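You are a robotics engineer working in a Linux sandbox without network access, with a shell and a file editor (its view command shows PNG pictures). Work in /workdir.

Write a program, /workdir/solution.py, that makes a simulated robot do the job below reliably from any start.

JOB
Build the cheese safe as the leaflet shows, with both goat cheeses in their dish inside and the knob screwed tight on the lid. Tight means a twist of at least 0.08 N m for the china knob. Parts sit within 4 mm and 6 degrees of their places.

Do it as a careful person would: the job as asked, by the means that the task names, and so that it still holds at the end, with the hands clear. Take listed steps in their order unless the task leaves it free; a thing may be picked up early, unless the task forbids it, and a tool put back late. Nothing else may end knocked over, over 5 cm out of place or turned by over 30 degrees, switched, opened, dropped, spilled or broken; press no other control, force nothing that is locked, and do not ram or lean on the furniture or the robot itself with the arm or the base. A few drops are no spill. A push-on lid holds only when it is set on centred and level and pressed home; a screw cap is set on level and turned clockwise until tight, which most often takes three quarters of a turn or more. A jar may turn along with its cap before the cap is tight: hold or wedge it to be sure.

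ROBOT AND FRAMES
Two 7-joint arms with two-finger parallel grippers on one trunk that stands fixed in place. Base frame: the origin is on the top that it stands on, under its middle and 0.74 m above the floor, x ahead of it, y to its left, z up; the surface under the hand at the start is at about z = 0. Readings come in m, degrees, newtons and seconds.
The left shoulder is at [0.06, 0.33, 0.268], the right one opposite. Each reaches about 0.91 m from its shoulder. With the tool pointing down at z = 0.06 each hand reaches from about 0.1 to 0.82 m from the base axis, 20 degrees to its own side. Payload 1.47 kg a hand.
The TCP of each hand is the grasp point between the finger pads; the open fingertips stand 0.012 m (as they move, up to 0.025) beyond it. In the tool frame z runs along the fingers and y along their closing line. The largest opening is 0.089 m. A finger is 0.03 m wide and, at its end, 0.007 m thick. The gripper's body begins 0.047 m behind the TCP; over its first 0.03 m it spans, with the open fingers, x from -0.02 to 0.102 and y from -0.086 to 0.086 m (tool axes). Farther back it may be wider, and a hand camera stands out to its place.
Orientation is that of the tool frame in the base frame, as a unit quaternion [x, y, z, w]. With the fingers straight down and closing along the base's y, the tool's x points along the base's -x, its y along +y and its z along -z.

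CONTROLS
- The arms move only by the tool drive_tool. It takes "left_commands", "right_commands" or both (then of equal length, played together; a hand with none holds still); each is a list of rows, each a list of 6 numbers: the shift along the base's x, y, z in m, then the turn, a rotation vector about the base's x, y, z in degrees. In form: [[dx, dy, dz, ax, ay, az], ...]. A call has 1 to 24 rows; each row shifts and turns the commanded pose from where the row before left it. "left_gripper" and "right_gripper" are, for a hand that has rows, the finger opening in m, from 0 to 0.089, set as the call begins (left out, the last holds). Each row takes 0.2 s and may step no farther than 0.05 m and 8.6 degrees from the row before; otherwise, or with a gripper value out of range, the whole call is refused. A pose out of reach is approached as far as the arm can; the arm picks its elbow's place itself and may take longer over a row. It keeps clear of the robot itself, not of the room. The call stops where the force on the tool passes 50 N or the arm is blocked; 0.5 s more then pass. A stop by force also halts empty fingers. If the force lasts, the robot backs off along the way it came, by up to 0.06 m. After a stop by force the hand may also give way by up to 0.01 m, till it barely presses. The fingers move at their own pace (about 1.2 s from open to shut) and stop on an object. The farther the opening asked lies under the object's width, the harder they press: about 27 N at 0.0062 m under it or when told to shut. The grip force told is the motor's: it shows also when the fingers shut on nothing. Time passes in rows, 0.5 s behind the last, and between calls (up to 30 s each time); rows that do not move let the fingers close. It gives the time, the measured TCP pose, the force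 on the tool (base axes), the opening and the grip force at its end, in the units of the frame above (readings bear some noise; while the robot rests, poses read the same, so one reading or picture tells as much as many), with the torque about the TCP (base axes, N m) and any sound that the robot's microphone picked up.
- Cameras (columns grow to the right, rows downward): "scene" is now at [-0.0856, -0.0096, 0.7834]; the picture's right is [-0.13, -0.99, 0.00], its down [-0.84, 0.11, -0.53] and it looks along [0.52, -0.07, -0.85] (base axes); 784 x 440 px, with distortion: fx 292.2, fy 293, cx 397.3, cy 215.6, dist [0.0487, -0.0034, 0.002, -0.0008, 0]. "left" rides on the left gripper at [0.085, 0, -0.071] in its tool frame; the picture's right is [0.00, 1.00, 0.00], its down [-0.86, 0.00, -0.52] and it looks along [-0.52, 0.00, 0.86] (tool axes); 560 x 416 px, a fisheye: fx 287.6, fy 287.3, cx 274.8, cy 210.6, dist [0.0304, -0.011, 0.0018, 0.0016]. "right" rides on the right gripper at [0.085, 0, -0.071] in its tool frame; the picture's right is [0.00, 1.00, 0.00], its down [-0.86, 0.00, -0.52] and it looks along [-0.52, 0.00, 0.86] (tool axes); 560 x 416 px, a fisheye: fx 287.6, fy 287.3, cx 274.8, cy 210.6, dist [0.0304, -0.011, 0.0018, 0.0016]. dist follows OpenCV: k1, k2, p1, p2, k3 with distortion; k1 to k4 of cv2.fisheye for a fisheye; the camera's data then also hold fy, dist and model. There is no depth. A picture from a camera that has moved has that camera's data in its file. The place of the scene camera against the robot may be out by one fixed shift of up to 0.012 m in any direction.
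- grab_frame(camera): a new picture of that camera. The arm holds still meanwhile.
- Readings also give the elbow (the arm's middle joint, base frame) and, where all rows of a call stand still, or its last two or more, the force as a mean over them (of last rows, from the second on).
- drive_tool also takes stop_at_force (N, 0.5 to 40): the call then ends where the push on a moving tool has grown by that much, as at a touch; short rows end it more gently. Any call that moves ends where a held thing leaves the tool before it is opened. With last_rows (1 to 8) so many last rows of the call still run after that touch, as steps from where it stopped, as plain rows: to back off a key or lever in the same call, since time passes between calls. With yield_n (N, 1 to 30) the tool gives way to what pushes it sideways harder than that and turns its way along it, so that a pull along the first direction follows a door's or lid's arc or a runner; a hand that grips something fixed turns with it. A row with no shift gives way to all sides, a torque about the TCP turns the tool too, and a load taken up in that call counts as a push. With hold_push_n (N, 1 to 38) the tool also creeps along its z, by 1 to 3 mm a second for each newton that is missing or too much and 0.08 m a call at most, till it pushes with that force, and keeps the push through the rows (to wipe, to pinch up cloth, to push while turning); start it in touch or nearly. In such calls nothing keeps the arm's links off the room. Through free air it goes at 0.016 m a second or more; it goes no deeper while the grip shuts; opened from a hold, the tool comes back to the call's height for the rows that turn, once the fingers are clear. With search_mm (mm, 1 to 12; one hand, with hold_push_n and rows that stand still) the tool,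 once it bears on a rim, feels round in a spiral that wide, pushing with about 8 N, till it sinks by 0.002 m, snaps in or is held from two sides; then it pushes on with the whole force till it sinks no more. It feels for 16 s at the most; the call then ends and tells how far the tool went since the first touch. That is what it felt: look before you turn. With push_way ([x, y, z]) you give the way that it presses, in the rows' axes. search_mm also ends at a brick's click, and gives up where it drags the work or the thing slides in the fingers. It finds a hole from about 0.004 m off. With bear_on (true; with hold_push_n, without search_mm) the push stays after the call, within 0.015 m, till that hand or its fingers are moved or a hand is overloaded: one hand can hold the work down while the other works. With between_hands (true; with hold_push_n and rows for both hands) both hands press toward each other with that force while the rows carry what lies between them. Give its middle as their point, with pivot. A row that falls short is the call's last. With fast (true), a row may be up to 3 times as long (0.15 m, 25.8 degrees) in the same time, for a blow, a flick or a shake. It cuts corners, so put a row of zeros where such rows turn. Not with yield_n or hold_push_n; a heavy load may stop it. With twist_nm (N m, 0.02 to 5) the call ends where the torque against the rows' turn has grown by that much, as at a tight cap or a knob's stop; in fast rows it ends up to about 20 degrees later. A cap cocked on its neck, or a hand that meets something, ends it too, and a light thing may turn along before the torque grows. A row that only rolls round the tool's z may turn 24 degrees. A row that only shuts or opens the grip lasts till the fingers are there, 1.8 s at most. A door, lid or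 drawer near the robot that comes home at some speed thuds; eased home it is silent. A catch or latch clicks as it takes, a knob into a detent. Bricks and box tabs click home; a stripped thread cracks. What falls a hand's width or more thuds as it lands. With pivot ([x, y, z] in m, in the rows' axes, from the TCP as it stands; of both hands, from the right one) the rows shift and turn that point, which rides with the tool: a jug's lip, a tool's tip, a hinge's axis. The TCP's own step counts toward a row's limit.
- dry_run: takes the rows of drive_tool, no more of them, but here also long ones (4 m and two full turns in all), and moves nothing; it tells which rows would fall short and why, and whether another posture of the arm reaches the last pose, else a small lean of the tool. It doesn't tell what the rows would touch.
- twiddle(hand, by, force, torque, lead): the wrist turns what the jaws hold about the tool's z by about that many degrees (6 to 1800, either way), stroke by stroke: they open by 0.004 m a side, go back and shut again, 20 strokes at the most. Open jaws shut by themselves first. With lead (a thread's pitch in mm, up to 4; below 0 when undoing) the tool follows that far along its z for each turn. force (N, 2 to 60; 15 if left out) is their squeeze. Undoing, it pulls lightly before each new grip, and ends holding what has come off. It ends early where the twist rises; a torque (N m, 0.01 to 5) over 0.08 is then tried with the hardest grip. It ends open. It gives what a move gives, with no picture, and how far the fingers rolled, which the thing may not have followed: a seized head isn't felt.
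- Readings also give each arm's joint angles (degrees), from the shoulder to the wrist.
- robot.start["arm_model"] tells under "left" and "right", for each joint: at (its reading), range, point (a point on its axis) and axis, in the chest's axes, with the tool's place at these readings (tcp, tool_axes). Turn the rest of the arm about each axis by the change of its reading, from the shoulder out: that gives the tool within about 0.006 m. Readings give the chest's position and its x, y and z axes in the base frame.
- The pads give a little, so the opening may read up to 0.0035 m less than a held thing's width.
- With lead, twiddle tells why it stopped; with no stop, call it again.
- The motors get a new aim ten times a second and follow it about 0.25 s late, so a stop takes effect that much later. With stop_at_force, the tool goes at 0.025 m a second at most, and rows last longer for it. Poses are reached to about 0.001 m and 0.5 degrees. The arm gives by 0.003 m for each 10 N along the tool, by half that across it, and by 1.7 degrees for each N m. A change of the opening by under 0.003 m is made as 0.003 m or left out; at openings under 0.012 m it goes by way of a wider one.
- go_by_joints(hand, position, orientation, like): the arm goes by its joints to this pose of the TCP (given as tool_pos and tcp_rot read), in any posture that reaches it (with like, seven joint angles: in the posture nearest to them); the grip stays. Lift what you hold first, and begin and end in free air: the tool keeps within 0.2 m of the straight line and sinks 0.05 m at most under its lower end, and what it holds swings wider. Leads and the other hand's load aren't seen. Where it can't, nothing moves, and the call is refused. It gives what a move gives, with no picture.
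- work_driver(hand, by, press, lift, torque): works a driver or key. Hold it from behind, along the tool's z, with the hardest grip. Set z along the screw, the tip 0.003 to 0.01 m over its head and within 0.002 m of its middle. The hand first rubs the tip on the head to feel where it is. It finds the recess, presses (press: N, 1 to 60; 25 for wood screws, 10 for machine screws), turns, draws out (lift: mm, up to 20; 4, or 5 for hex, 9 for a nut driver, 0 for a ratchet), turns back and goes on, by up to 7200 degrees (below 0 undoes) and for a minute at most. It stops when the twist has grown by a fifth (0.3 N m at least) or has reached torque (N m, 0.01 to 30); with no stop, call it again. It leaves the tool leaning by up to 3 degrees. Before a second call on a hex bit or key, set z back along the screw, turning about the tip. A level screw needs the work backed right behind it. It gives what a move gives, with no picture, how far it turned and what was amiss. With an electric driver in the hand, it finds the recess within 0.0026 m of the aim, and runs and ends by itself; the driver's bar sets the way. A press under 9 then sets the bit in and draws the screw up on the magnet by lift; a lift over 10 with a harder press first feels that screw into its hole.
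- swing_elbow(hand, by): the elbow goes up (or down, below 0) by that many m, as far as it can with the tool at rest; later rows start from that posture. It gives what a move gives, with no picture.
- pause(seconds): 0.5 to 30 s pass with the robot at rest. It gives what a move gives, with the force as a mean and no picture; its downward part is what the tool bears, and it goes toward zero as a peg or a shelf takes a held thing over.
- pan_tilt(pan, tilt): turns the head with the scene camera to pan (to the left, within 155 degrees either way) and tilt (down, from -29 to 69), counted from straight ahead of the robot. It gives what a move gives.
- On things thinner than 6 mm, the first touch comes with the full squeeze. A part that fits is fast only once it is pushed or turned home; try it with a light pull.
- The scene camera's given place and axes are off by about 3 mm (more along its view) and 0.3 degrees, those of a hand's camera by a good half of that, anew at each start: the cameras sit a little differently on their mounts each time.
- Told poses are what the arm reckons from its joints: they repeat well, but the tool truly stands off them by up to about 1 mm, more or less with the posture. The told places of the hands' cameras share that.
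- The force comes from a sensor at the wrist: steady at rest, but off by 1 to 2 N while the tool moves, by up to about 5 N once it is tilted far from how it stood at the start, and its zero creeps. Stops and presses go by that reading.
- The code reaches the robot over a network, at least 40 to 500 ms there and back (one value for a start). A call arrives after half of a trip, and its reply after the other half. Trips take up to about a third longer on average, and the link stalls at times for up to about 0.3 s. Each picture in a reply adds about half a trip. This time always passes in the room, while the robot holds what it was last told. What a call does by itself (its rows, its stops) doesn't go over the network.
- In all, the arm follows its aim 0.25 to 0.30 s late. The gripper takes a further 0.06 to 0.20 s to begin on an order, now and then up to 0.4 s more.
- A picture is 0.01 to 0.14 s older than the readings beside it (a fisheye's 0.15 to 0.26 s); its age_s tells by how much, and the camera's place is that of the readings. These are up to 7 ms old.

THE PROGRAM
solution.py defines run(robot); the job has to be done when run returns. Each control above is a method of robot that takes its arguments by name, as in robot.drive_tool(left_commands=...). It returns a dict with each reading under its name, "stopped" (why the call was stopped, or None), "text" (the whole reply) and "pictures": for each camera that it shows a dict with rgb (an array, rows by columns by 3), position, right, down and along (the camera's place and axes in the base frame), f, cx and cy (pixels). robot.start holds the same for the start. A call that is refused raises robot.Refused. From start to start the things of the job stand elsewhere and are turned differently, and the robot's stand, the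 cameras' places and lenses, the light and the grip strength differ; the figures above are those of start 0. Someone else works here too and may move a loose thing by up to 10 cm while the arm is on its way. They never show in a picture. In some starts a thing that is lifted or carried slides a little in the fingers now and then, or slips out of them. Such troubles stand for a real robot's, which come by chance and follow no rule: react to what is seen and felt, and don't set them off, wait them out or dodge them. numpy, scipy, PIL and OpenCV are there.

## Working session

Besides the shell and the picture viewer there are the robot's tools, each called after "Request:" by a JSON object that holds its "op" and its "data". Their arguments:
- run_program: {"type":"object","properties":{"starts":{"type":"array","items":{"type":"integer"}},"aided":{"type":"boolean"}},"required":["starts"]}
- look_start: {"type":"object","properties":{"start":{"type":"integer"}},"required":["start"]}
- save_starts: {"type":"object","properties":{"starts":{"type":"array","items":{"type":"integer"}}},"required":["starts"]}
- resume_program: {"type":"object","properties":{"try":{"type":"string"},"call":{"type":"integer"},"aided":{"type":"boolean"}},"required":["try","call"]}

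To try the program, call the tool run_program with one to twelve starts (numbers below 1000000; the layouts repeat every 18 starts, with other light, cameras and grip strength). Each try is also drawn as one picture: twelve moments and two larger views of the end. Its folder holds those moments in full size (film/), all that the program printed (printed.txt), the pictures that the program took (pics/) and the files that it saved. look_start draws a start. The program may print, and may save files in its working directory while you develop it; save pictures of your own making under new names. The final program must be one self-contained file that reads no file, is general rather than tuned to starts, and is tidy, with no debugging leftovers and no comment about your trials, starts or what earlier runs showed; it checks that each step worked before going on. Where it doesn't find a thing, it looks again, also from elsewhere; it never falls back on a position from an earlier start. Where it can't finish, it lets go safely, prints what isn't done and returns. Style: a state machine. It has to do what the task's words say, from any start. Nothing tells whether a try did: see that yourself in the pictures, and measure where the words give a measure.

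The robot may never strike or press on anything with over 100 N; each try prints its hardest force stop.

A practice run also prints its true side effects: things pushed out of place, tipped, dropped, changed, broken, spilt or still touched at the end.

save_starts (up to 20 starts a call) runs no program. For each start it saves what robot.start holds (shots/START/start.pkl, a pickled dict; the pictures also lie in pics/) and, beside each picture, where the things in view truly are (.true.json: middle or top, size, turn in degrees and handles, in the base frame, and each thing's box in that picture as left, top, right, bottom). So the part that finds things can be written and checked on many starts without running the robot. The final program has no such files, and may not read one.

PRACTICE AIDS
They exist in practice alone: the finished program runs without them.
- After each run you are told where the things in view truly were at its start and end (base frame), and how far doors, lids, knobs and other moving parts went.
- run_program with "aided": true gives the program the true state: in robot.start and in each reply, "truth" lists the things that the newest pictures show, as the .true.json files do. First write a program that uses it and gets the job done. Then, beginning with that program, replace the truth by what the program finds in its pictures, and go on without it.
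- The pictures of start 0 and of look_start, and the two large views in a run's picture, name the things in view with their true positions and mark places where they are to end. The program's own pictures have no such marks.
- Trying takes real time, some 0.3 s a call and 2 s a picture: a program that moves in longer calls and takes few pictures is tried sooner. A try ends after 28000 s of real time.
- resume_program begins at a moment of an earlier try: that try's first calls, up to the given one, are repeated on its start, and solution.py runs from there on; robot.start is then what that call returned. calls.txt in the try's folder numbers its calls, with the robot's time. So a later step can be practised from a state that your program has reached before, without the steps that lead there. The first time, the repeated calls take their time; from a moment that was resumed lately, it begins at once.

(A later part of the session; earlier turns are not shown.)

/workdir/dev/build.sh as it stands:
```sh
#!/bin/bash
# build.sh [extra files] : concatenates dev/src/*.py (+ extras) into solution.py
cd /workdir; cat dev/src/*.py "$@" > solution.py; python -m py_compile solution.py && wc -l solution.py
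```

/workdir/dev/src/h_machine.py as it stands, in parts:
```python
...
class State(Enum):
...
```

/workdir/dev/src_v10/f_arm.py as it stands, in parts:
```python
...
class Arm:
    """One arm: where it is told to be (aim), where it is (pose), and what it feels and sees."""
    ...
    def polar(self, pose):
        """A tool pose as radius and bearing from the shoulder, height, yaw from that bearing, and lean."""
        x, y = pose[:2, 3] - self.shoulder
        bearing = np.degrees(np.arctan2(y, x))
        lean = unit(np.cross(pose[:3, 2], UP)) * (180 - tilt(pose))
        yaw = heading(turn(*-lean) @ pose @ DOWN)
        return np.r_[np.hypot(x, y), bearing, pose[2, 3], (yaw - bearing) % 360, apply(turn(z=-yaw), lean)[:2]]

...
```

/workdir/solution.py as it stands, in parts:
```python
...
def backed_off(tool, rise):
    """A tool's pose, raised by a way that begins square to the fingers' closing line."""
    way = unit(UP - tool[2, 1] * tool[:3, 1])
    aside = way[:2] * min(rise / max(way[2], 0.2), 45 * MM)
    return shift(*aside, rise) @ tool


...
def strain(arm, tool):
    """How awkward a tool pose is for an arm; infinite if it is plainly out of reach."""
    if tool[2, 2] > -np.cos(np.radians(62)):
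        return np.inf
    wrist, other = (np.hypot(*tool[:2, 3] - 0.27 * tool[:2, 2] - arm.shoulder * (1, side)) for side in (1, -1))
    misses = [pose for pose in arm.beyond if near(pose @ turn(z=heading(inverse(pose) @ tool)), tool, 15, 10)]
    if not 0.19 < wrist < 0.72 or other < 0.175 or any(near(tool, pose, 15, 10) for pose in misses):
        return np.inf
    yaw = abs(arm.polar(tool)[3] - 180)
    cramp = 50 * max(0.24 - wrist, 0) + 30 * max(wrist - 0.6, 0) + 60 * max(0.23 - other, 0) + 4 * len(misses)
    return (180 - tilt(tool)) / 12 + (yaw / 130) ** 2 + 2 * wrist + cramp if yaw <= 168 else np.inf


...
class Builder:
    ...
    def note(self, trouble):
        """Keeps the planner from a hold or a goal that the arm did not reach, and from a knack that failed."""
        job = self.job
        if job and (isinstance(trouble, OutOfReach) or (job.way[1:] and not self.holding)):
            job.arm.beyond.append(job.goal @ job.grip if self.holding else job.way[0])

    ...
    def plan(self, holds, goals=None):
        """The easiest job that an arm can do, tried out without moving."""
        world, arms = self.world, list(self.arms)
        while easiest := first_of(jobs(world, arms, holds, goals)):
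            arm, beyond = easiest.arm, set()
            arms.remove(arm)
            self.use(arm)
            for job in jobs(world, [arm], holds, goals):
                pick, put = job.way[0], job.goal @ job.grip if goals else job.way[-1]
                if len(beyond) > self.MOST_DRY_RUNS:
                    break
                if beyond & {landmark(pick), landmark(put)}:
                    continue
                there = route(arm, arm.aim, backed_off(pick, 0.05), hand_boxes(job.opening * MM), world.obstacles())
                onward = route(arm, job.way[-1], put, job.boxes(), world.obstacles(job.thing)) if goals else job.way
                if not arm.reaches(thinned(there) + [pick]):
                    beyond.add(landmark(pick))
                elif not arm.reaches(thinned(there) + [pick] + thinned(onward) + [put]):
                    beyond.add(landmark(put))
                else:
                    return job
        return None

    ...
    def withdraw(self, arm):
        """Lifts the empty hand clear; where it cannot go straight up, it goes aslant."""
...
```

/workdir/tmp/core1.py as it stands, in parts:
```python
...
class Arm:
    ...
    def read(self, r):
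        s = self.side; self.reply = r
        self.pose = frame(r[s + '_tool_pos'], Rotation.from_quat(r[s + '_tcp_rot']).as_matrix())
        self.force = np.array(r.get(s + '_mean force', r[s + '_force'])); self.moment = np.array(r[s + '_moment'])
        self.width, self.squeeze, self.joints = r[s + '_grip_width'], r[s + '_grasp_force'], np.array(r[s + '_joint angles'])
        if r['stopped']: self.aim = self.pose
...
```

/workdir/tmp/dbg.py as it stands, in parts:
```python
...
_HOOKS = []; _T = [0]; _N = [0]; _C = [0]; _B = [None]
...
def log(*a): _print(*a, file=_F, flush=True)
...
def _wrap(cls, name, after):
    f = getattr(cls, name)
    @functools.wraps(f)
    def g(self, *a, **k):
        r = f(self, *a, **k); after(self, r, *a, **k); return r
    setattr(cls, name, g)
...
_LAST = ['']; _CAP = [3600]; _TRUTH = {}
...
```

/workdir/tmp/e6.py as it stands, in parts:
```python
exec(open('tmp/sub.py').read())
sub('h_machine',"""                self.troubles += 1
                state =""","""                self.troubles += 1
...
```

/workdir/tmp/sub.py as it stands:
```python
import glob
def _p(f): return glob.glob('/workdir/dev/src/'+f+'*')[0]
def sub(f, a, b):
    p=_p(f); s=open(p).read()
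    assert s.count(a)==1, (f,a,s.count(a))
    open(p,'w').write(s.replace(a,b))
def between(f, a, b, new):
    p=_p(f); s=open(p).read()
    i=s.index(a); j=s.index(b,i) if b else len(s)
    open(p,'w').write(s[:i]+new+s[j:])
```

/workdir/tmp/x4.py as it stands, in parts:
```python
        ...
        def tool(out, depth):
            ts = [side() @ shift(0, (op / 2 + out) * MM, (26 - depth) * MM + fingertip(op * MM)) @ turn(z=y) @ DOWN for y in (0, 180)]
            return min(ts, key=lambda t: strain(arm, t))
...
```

```bash
cd /workdir; grep -n "JOB.*knob" -B6 -A14 runs/047_start146/log.txt | cut -c1-260 | head -60; grep -h "JOB.* left knob" runs/0*/log.txt | cut -c1-200 | sed 's/JOB t=[0-9]* c[0-9]* //' | tail -40
```

```text
198-   see post #103 -1.00 -1.00 [0. 0. 0. 0. 0. 0.] tilt 0.6
199-   see post #103 -1.00 -1.00 [0. 0. 0. 0. 0. 0.] tilt 0.6
200-   see post #103 -1.00 -1.00 [0. 0. 0. 0. 0. 0.] tilt 0.5
201-   see post #103 -1.00 -1.00 [0. 0. 0. 0. 0. 0.] tilt 0.7
202-   see lid #103 0.50 0.51 [-1.1  1.   0.1  0.   0.   0.2] tilt 0.0
203->> t=966 c665 The lid is in place.
204:JOB t=981 c673 left knob [ 131.6 -189.9   15.5] tilt 0  way 1 open 48 pen 0.0 pick [521.4 -81.9  38.1 141.9   0.   15. ] -> place None [200.  20.   0.] tilt 0 put [335.9 -65.8  38.1 185.8   0.   15. ]
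205-   see knob #104 0.93 0.93 [-0. -0.  0.  0.  0. -0.] tilt 0.0
206-   see knob #105 0.89 0.89 [ 0.2 -0.2  0.1 -0.   0.  -0. ] tilt 0.0
207-   see knob #106 0.76 0.76 [ 0.   0.3  0.  -0.   0.   0. ] tilt 0.0
208-   grip 24.0 -> w 30.0 F 18.5
209-   load #107 0.73 [-0.4 -0.2  0.1 -0.   0.8 -0. ] w 30.0 F 17.9
210-   load #108 0.70 [-0.7 -0.1  1.   0.   0.4  0. ] w 30.0 F 18.3
211-   load #109 0.73 [-0.   0.   0.1 -0.   0.1  0. ] w 30.0 F 18.4
212-   feel r0 touch [-0.3 -0.1 -1.8 -0.2 -0.1 -0.1] tool [-0.2  0.2] F [-0.6  1.2  4.2] lim 1.9 t 1042.8
213-   see knob #110 0.92 0.92 [-0.2 -1.2 -0.   0.   0.  -0. ] tilt 0.0
214->> t=1047 c710 The knob is set down.
215:JOB t=1047 c712 left knob [199.8  18.8  15.5] tilt 0  way 1 open 48 pen 0.0 pick [341.1 -65.8  38.6 185.8   0.    0. ] -> place 12 [388.8   4.2 137.4] tilt 0 put [462.9 -44.7 176.  194.8   0.    0. ]
216-   see knob #111 0.86 0.86 [-0. -0.  0. -0. -0.  0.] tilt 0.0
217-   see knob #112 0.68 0.68 [ 0.   0.3  0.  -0.  -0.   0. ] tilt 0.0
218-   see knob #113 0.56 0.56 [-0.3  0.5  0.  -0.  -0.  -0. ] tilt 0.0
219-   grip 24.0 -> w 30.0 F 18.1
220-   load #114 0.64 [-1.2 -0.4  2.   0.1  0.2 -0. ] w 30.0 F 17.5
221-   load #115 0.69 [ 0.2  0.   0.1  0.1  0.5 -0. ] w 30.0 F 18.1
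222-   load #116 0.75 [ 0.1 -0.   0.   0.   0.4  0. ] w 30.0 F 18.0
223-   see lid #116 0.59 0.73 [-1.4 -1.  -0.1 -0.   0.   0.2] tilt 0.0
224-   feel r0 touch [ 0.2 -0.2 -2.7  0.  -0.1 -0.1] tool [ 0.1 -0.3] F [-0.3  0.3  3.1] lim 1.6 t 1091.0
225-   twiddle ['time: 1143.8', 'fingers rolled: 720.0', 'strokes: 6'] [389.3   1.7 173.1]
226-   twiddle ['time: 1196.9', 'fingers rolled: 720.0', 'strokes: 6'] [389.9   1.7 173.1]
227-   twiddle ['time: 1250.2', 'fingers rolled: 720.0', 'strokes: 6'] [389.    0.9 171.2]
228-   ! 1264.0 the twist at the wrist rose to the torque asked for [] [389.5   2.5 172.3]
229-   twiddle ['time: 1264.0', 'fingers rolled: 1.0', 'strokes: 2', 'stopped: the twist at the wrist rose to the torque asked for'] [389.5   2.5 172.3]
left knob [ 176.7 -211.    16.8] tilt 0 -> place None [200.  20.   0.] pick [546.6 -77.7  44.  167.7   0.    0. ] put [333.2 -65.8  42.7 185.8   0.    0. ]
left knob [ 169.4 -159.1   15.2] tilt 0 -> place 12 [ 350.3 -123.7  136.8] pick [501.2 -77.4  38.4 197.4   0.    0. ] put [538.6 -57.4 175.4 170.2   0.    0. ]
left knob [ 246.7 -181.6   15.5] tilt 180 -> place None [170. -70.  15.] pick [527.  -70.3  27.4 190.3   0.   60. ] put [411.4 -74.8  32.9 194.8   0.  -30. ]
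left knob [ 140.1 -158.2   15.4] tilt 0 -> place 12 [396.3   8.3 136.9] pick [494.7 -80.7  38.6 170.7   0.    0. ] put [465.4 -43.7 175.5 188.9   0.    0. ]
left knob [ 100.6 -112.6   15.5] tilt 0 -> place 12 [287.8  11.5 136.9] pick [444.5 -84.8  38.7 174.8   0.    0. ] put [391.6 -54.4 175.6 179.6   0.    0. ]
left knob [  73.6 -162.7   15.5] tilt 0  way 1 open 48 pen 0.0 pick [492.9 -88.4  38.7 208.4   0.    0. ] -> place 12 [356.8 -43.5 137.1] tilt 0 put [477.1 -51.5 175.8 193.9   0.    0
left knob [ 139.8 -161.1   15.5] tilt 0  way 1 open 48 pen 0.0 pick [497.6 -80.8  38.6 170.8   0.    0. ] -> place 12 [389.8  -0.3 137. ] tilt 0 put [466.8 -45.  175.7 165.1   0.    0.
left knob [ 142.8 -160.3   15.4] tilt 0  way 1 open 48 pen 0.0 pick [497.2 -80.4  38.6 170.4   0.    0. ] -> place 12 [365.1  28.4 137.1] tilt 0 put [429.  -44.7 175.8 165.4   0.    0.
left knob [ 139.7 -159.9   15.5] tilt 0  way 1 open 48 pen 0.0 pick [496.3 -80.8  38.7 170.8   0.    0. ] -> place 12 [308.   17.3 137.2] tilt 0 put [399.1 -51.6 175.9 191.5   0.    0.
left knob [ 109.4 -155.7   15.5] tilt 0  way 1 open 48 pen 0.0 pick [488.2 -84.2  38.7 204.2   0.    0. ] -> place 12 [319.  -20.7 137.4] tilt 0 put [436.  -53.6 176.  191.3   0.    0.
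left knob [ 100.3 -112.7   15.5] tilt 0  way 1 open 48 pen 0.0 pick [444.5 -84.8  38.7 174.8   0.    0. ] -> place 12 [284.2  14.8 137. ] tilt 0 put [386.8 -54.6 175.7 179.7   0.    0.
left knob [ 139.7 -158.9   15.5] tilt 0  way 1 open 48 pen 0.0 pick [495.3 -80.7  38.7 170.7   0.    0. ] -> place 12 [309.6  20.3 137.6] tilt 0 put [397.8 -51.1 176.3 190.6   0.    0.
left knob [ 100.9 -113.2   15.5] tilt 0  way 1 open 48 pen 0.0 pick [445.  -84.7  38.7 174.7   0.    0. ] -> place 12 [286.7  11.8 137.4] tilt 0 put [390.7 -54.5 176.  179.8   0.    0
left knob [ 131.6 -189.9   15.5] tilt 0  way 1 open 48 pen 0.0 pick [521.4 -81.9  38.1 141.9   0.   15. ] -> place None [200.  20.   0.] tilt 0 put [335.9 -65.8  38.1 185.8   0.   15. ]
left knob [199.8  18.8  15.5] tilt 0  way 1 open 48 pen 0.0 pick [341.1 -65.8  38.6 185.8   0.    0. ] -> place 12 [388.8   4.2 137.4] tilt 0 put [462.9 -44.7 176.  194.8   0.    0. ]
```

```bash
cd /workdir; python tmp/mkresume.py runs/047_start146 665 330; cat >> tmp/res.py <<'E'
def _first(b, robot):
    f = b.survey
    def once():
        b.survey = f; return State.CHOOSE
    b.survey = once
    for a in b.arms: a.parked = True; log('joints', a.side, a.joints, a.polar(a.aim) * _S)
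_HOOKS.append(_first)
def _drv(self, rows, opening=None, guard=None, _f=Arm.drive):
    try: return _f(self, rows, opening, guard)
    except Trouble:
        log('   DRIVE FAIL', self.side, self.polar(self.pose) * _S, 'joints', self.joints, 'aim', self.beyond and self.polar(self.beyond[-1]) * _S, _LAST[0][:700].replace('\n', ' | ')); raise
Arm.drive = _drv
def _unw(self, r, pose): log('   joints after unwind', self.side, self.joints, self.polar(self.pose) * _S)
_wrap(Arm, 'unwind', _unw)
E
dev/build.sh tmp/dbg.py tmp/res.py
```

```text
look 103 [('board', None), ('board', None), ('base', None), ('lid', 11), ('dish', 0), ('long panel', 8), ('long panel', 7), ('short panel', 10), ('short panel', 9), ('post', 5), ('post', 3), ('post', 4), ('post', 6), ('cheese', 2), ('cheese', 1), ('knob', None)]
2198 solution.py
```

Request:
{"op": "resume_program", "data": {"try": "046_start146", "call": 675}}

```text
start 146: the program ran to its end; ended at 1363 s after 159 calls; force stops 0; side effects: none; picture: runs/048_start146/film.png
truly, at the start (base frame, m): cheese safe base middle [0.391, 0.002, 0.013], turned 0.0 degrees; grooved post middle [0.275, 0.39, 0.068], turned -90.0 degrees; grooved post middle [0.275, 0.33, 0.068], turned 0.0 degrees; grooved post middle [0.275, 0.27, 0.068], turned -90.0 degrees; grooved post middle [0.275, 0.21, 0.068], turned 0.0 degrees; long gauze panel middle [0.505, 0.355, 0.057], turned -90.0 degrees; long gauze panel middle [0.405, 0.355, 0.057], turned -90.0 degrees; short gauze panel middle [0.455, 0.225, 0.057], turned -90.0 degrees; short gauze panel middle [0.35, 0.225, 0.057], turned -90.0 degrees; blue stoneware dish middle [0.332, -0.198, 0.018], turned -90.0 degrees; goat cheese middle [0.346, -0.303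, 0.027], turned 127.0 degrees; goat cheese middle [0.242, -0.38, 0.027], turned 88.0 degrees; cheese safe lid middle [0.468, -0.26, 0.036], turned -90.0 degrees; china knob middle [0.133, -0.191, 0.016], turned 114.0 degrees; lid board middle [0.39, -0.26, 0.011], turned -90.0 degrees; panel board middle [0.39, 0.3, 0.015], turned -90.0 degrees
truly, at the end (base frame, m): cheese safe base middle [0.391, 0.002, 0.013], turned 0.0 degrees; grooved post middle [0.466, -0.053, 0.064], turned 91.0 degrees; grooved post middle [0.315, 0.057, 0.064], turned -89.0 degrees; grooved post middle [0.315, -0.053, 0.064], turned 0.0 degrees; long gauze panel middle [0.39, -0.053, 0.073], turned 180.0 degrees; short gauze panel middle [0.315, 0.001, 0.073], turned -91.0 degrees; blue stoneware dish middle [0.391, 0.002, 0.029], turned -180.0 degrees; cheese safe lid middle [0.39, 0.002, 0.128], turned -1.0 degrees; china knob middle [0.39, 0.002, 0.146], turned 119.0 degrees; small red t-shirt middle [0.661, 0.029, 0.032], its own corners (two of the hem, then the upper outer ends) [[0.576, 0.014, 0.002], [0.653, 0.033, 0.001], [0.709, -0.069, 0.001], [0.604, 0.103, 0.001]], the middle of its top edge [0.751, 0.001, 0.002], 21% lying open; lid board middle [0.39, -0.26, 0.011], turned -90.0 degrees; panel board middle [0.39, 0.3, 0.015], turned -90.0 degrees; cheese safe leaflet middle [0.674, -0.316, 0.133], turned -87.0 degrees
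t=1019 APPROACH: the left hand did not get where it was sent
t=1152 The knob is set down.
t=1363 TIME CAP
```

```bash
cd /workdir; cut -c1-700 runs/048_start146/log.txt | head -40
```

```text
joints right [-64.2, -11.3, -3.4, 108.9, -0.6, 82.4, 0.7] [419.5 -68.  350.3 179.8  -0.2   0. ]
joints left [-66.1, -11.3, -1.8, 108.9, -0.2, 82.5, 0.2] [419.5  68.  350.  180.    0.2  -0.1]
JOB t=990 c6 left knob [ 131.6 -189.9   15.5] tilt 0  way 1 open 48 pen 0.0 pick [521.4 -81.9  38.1 141.9   0.   15. ] -> place None [200.  20.   0.] tilt 0 put [335.9 -65.8  38.1 185.8   0.   15. ]
   ! 1010.5  ['left hand out of reach, approached as far as the arm can: row 4 (row 4: the arm would meet the other arm; short by 0.011 m and 1.0 degrees)'] [ 174.4 -190.5  107.4]
   DRIVE FAIL left [532.9 -77.6 107.4 142.1  -0.2  15.1] joints [19.1, 26.4, 57.4, 123.5, -22.7, 31.9, -25.8] aim [521.4 -81.9 108.7 141.9   0.   15. ] time: 1010.5 | left_tool_pos: [0.1744, -0.1905, 0.1074] | left_tcp_rot: [-0.529, 0.838, -0.072, -0.11] | left_force: [0.5, 0.3, 0.9] | left_moment: [-0.05, 0.07, -0.03] | left_grip_width: 0.0484 | left_grasp_force: 0.1 | left_joint angles: [19.1, 26.4, 57.4, 123.5, -22.7, 31.9, -25.8] | left_elbow: [0.1932, 0.2371, 0.5179] | left hand out of reach, approached as far as the arm can: row 4 (row 4: the arm would meet the other arm; short by 0.011 m and 1.0 degrees) | right_tool_pos: [0.2169, -0.7191, 0.3503] | right_tcp_rot: [0.828, -0.561, 0.00
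   unwind left [450.  -77.6 330.  142.1  -0.2  15.1]
   joints after unwind left [75.5, -15.1, -2.2, 119.5, 10.5, 64.3, -45.8] [450.  -77.7 330.3 142.2  -0.3  15.3]
   unreachable left 10 [521.4 -81.9 108.7 141.9  -0.   15. ] hort: row 9, 10 (row 9: the arm would meet the other arm; short by 0.014 m and 1.0 degrees; anothe
   unwind left [450.  -77.6 330.  142.1  -0.2  15.1]
   joints after unwind left [75.4, -15.0, -2.1, 119.5, 10.5, 64.4, -45.8] [450.  -77.7 329.6 142.2  -0.2  15.2]
   ! 1019.1  ['left hand out of reach, approached as far as the arm can: row 24 (row 24: the arm would meet the other arm; short by 0.012 m and 1.0 degrees)'] [ 175.5 -189.4  108.7]
   DRIVE FAIL left [532.1 -77.5 108.7 141.6  -0.1  15.1] joints [74.8, 14.5, 0.4, 123.6, 18.5, 31.7, -55.6] aim [530.1 -78.7 108.7 141.9  -0.   15. ] time: 1019.1 | left_tool_pos: [0.1755, -0.1894, 0.1087] | left_tcp_rot: [-0.526, 0.84, -0.071, -0.111] | left_force: [0.5, 0.3, 1.1] | left_moment: [-0.03, 0.05, -0.02] | left_grip_width: 0.0484 | left_grasp_force: 0.1 | left_joint angles: [74.8, 14.5, 0.4, 123.6, 18.5, 31.7, -55.6] | left_elbow: [0.0919, 0.2099, 0.539] | left hand out of reach, approached as far as the arm can: row 24 (row 24: the arm would meet the other arm; short by 0.012 m and 1.0 degrees) | right_tool_pos: [0.2169, -0.7191, 0.3503] | right_tcp_rot: [0.828, -0.561, 0.001, 
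>> t=1019 c15 APPROACH: the left hand did not get where it was sent
   grip 48.4 -> w 48.4 F 0.0
   unreachable left 1 [532.1 -77.5 128.7 141.6  -0.1  15.1] hort: row 1 (row 1: the arm would meet the other arm; short by 0.02 m and 0.0 degrees; no clear po
   unreachable left 1 [533.8 -76.6 128.7 140.7  -0.1  15.1] hort: row 1 (row 1: the arm would meet the other arm; short by 0.022 m and 0.0 degrees; no clear p
   unreachable left 1 [525.1 -76.9 128.7 141.   -0.1  15.1] hort: row 1 (row 1: the arm would meet the other arm; short by 0.022 m and 0.0 degrees; no clear p
   unreachable left 1 [540.7 -77.2 128.7 141.3  -0.1  15.1] hort: row 1 (row 1: the arm would meet the other arm; short by 0.022 m and 0.0 degrees; no clear p
   ! 1021.6  ['left hand out of reach, approached as far as the arm can: row 1 (row 1: the arm would meet the other arm; short by 0.01 m and 0.0 degrees)'] [ 175.7 -189.5  108.9]
   DRIVE FAIL left [532.2 -77.4 108.9 141.6  -0.   15.1] joints [74.7, 14.5, 0.5, 123.5, 18.5, 31.8, -55.6] aim [532.1 -77.5 128.7 141.6  -0.1  15.1] time: 1021.6 | left_tool_pos: [0.1757, -0.1895, 0.1089] | left_tcp_rot: [-0.526, 0.84, -0.07, -0.111] | left_force: [0.5, 0.4, 0.7] | left_moment: [-0.05, 0.06, -0.02] | left_grip_width: 0.0484 | left_grasp_force: 0.1 | left_joint angles: [74.7, 14.5, 0.5, 123.5, 18.5, 31.8, -55.6] | left_elbow: [0.0919, 0.2099, 0.539] | left hand out of reach, approached as far as the arm can: row 1 (row 1: the arm would meet the other arm; short by 0.01 m and 0.0 degrees) | right_tool_pos: [0.2169, -0.719, 0.3503] | right_tcp_rot: [0.828, -0.561, 0.001, -0.00
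   ! 1022.5  ['left hand out of reach, approached as far as the arm can: row 1 (row 1: the arm would meet the other arm; short by 0.01 m and 0.0 degrees)'] [ 175.7 -189.5  108.9]
   DRIVE FAIL left [532.2 -77.4 108.9 141.7  -0.   15.1] joints [74.7, 14.5, 0.5, 123.5, 18.5, 31.8, -55.6] aim [532.1 -77.5 128.7 141.6  -0.1  15.1] time: 1022.5 | left_tool_pos: [0.1757, -0.1895, 0.1089] | left_tcp_rot: [-0.527, 0.84, -0.07, -0.111] | left_force: [0.3, 0.3, 0.7] | left_moment: [-0.04, 0.04, -0.01] | left_grip_width: 0.0484 | left_grasp_force: 0.1 | left_joint angles: [74.7, 14.5, 0.5, 123.5, 18.5, 31.8, -55.6] | left_elbow: [0.0919, 0.2099, 0.539] | left hand out of reach, approached as far as the arm can: row 1 (row 1: the arm would meet the other arm; short by 0.01 m and 0.0 degrees) | right_tool_pos: [0.2169, -0.719, 0.3503] | right_tcp_rot: [0.828, -0.561, 0.001, -0.00
   joints after unwind left [-65.4, -11.3, -2.4, 109.0, -0.4, 82.3, 0.2] [419.8  68.  349.9 180.    0.2   0. ]
SURVEY t=1100 c78 #12 board [389 299   5] t0 s0; board [ 390 -260    5] t0 s0; base [390   2  13] t0 s0; knob [ 133 -189   15] t0 s0 placed [0, 1, 2, 3, 4, 5, 6, 7, 8, 9, 10, 11] []
JOB t=1100 c80 right knob [ 132.9 -189.3   15.5] tilt 0  way 1 open 48 pen 0.0 pick [162.8  62.5  38.1 177.5   0.  -15. ] -> place None [140. -70.   0.] tilt 0 put [276.2  72.7  38.1 167.3  -0.  -15. ]
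   see knob #13 0.91 0.91 [-0. -0. -0. -0. -0. -0.] tilt 0.0
   see knob #14 0.81 0.81 [-0.3 -0.7  0.  -0.  -0.  -0. ] tilt 0.0
   see knob #15 0.54 0.54 [-0.2 -0.6  0.1 -0.  -0.  -0. ] tilt 0.0
   grip 24.0 -> w 30.0 F 19.1
   load #16 0.56 [-1.4  0.8 -0.1 -0.  -0.1  0. ] w 30.0 F 18.2
   load #17 0.75 [ 0.2  0.  -0.7 -0.   0.5  0. ] w 30.0 F 18.4
   load #18 0.73 [ 0.1 -0.1 -0.  -0.   0.4  0. ] w 30.0 F 18.5
   feel r0 touch [-0.4  0.4  1.   0.   0.1 -0.1] tool [-0.2 -0.6] F [-0.9 -0.8  4. ] lim 1.9 t 1147.8
   see knob #19 0.85 0.86 [ 0.1  2.2 -0.  -0.  -0.  -0. ] tilt 0.0
>> t=1152 c111 The knob is set down.
JOB t=1152 c113 right knob [140.1 -67.8  15.5] tilt 0  way 1 open 48 pen 0.0 pick [274.2  73.   38.6 167.    0.    0. ] -> place 12 [389.6   3.1 137.3] tilt 0 put [468.6  45.3 176.  194.6   0.    0. ]
   see knob #20 0.94 0.94 [ 0. -0. -0.  0. -0.  0.] tilt 0.0
   see knob #21 0.81 0.81 [-0.2 -0.4  0.   0.  -0.  -0. ] tilt 0.0
   see knob #22 0.69 0.69 [-0.2 -0.5 -0.   0.  -0.  -0. ] tilt 0.0
   grip 24.0 -> w 30.0 F 18.4
```

```bash
cd /workdir; cat > tmp/e7.py <<'E'
exec(open('tmp/sub.py').read())
sub('h_machine',"and from a knack that failed.","and from a rescue that failed.")
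sub('h_machine',"backed_off(pick, 0.05)","backed_off(pick, 0.07)")
sub('g_plan',"60 * max(0.23 - other, 0)","100 * max(0.23 - other, 0)")
E
python tmp/e7.py; dev/build.sh; (python dev/offplan.py 0 > tmp/op0.txt 2>&1 &) ; python dev/offplan.py 1 > tmp/op1.txt 2>&1; while pgrep -f "offplan.py 0" >/dev/null; do sleep 2; done; for k in 0 1; do diff <(sed 's/ [0-9]*s$//' tmp/op${k}_before.txt) <(sed 's/ [0-9]*s$//' tmp/op$k.txt); done; wc -l tmp/op?.txt; awk 'length>120' solution.py
```

```text
2067 solution.py
1,2c1,2
< 0 Dr Cr Cr Pr Pl Pr Pr Ll Ll Sr Sr Lr Kr(14,14,y183)* Kl
< 2 Dr Cr Cr Pl Pl Pl Pl Ll Ll Sl Sl Lr Kr(14,14,y171)* Kl
---
> 0 Dr Cr Cr Pr Pl Pr Pr Ll Ll Sr Sr Lr Kr(14,14,y183)* Kr
> 2 Dr Cr Cr Pl Pl Pl Pl Ll Ll Sl Sl Lr Kl(14,14,y315)* Kl
6,7c6,7
< 10 Dr Cr Cr Pl Pr Pl Pl(14,14,y281) Ll Ll Sr Sl Lr Kl(59,29,y190)* Kl(59,29,y252)* Kl(14,14,y191)* Kr
< 12 Dr Cr(47,29,y116) Cr(28,29,y162) Pl Pl Pr(14,14,y197) Pl(14,14,y181) Ll Ll Sl Sl Lr Kr(29,29,y151)* Kr(29,29,y166)* Kr(14,14,y185)* Kr
---
> 10 Dr Cr Cr Pl Pr Pl Pl(14,14,y281) Ll Ll Sr Sl Lr Kl(59,29,y190)* Kl(59,29,y252)* Kr
> 12 Dr Cr(47,29,y116) Cr(28,29,y162) Pl Pl Pl(14,14,y201) Pl(14,14,y181) Ll Ll Sl Sl Lr Kr(29,29,y151)* Kr
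1c1
< 1 Dr Cr Cr(25,29,y149) Pl Pl Pl(14,14,y200) Pl(14,14,y180) Ll Ll Sl Sl Lr Kr(14,14,y161)* Kr(14,14,y179)* Kr
---
> 1 Dr Cr Cr(25,29,y149) Pl Pl Pl(14,14,y200) Pl(14,14,y180) Ll Ll Sl Sl Lr Kr(14,14,y161)* Kr
3c3
< 5 Dr Cr Cr(25,0,y192) Pl Pl Pl Pl Ll Ll Sl Sl Lr Kr(29,29,y171)* Kr(14,14,y185)* Kl
---
> 5 Dr Cr Cr(25,0,y192) Pl Pl Pl Pl Ll Ll Sl Sl Lr Kr(29,29,y171)* Kr
5,6c5,6
< 9 Dl Cr Cr(14,14,y169) Pr Pl Pl(14,14,y131) Pl(14,14,y198) Ll Ll Sl Sl Lr Kr(14,14,y175)* Kr
< 11 Dr Cr Cr(14,14,y193) Pl Pl Pl Pl Ll Ll Sl Sl Lr Kr(14,14,y188)* Kl
---
> 9 Dr(14,14,y77) Cr Cr(14,14,y169) Pr Pl Pl(14,14,y131) Pl(14,14,y198) Ll Ll Sl Sl Lr Kr(14,14,y175)* Kr
> 11 Dr Cr Cr(14,14,y193) Pl Pl Pl Pl Ll Ll Sl Sl Lr Kr(14,14,y188)* Kr
9c9
< 17 Lr* Dr Cr Cr(14,14,y192) Pr Pl Pl Pl Ll Ll Sl Sr Lr Kr(14,14,y167)* Kl
---
> 17 Lr* Dr Cr Cr(14,14,y192) Pr Pl Pl Pl Ll Ll Sl Sr Lr Kr(14,14,y167)* Kr
   9 tmp/op0.txt
   9 tmp/op1.txt
  18 total
```

```bash
cd /workdir; cat > tmp/e8.py <<'E'
exec(open('tmp/sub.py').read())
sub('g_plan',"100 * max(0.23 - other, 0)","60 * max(0.23 - other, 0)")
sub('g_plan',"""    misses = [pose for""","""    other = min(other, np.hypot(*tool[:2, 3] - arm.shoulder * (1, -1)) + 0.04)
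    misses = [pose for""")
E
python tmp/e8.py; dev/build.sh; (python dev/offplan.py 0 > tmp/op0.txt 2>&1 &) ; python dev/offplan.py 1 > tmp/op1.txt 2>&1; for i in $(seq 40); do [ $(wc -l < tmp/op0.txt) -ge 9 ] && break; sleep 2; done; for k in 0 1; do diff <(sed 's/ [0-9]*s$//' tmp/op${k}_before.txt) <(sed 's/ [0-9]*s$//' tmp/op$k.txt) | grep '^>'; done; wc -l tmp/op?.txt; awk 'length>120' solution.py
```

```text
2068 solution.py
> 0 Dr Cr Cr Pr Pl Pr Pr Ll Ll Sr Sr Lr Kr(14,14,y183)* Kr
> 2 Dr Cr Cr Pl Pl Pl Pl Ll Ll Sl Sl Lr Kr(14,14,y171)* Kr
> 10 Dr Cr Cr Pl Pr Pl Pl(14,14,y281) Ll Ll Sr Sl Lr Kl(59,29,y190)* Kl(59,29,y252)* Kr
> 12 Dr Cr(47,29,y116) Cr(28,29,y162) Pl Pl Pr(14,14,y197) Pl(14,14,y181) Ll Ll Sl Sl Lr Kr(29,29,y151)* Kr
> 1 Dr Cr Cr(25,29,y149) Pl Pl Pl(14,14,y200) Pl(14,14,y180) Ll Ll Sl Sl Lr Kr(14,14,y161)* Kr
> 5 Dr Cr Cr(25,0,y192) Pl Pl Pl Pl Ll Ll Sl Sl Lr Kr(29,29,y171)* Kr
> 11 Dr Cr Cr(14,14,y193) Pl Pl Pl Pl Ll Ll Sl Sl Lr Kr(14,14,y188)* Kr
> 17 Lr* Dr Cr Cr(14,14,y192) Pr Pl Pl Pl Ll Ll Sl Sr Lr Kr(14,14,y167)* Kr
   9 tmp/op0.txt
   9 tmp/op1.txt
  18 total
```

```bash
cd /workdir; dev/build.sh; rm -rf dev/src_v11; cp -r dev/src dev/src_v11
grep -c "_HOOKS\|log(" solution.py
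```

```text
2068 solution.py
1
```

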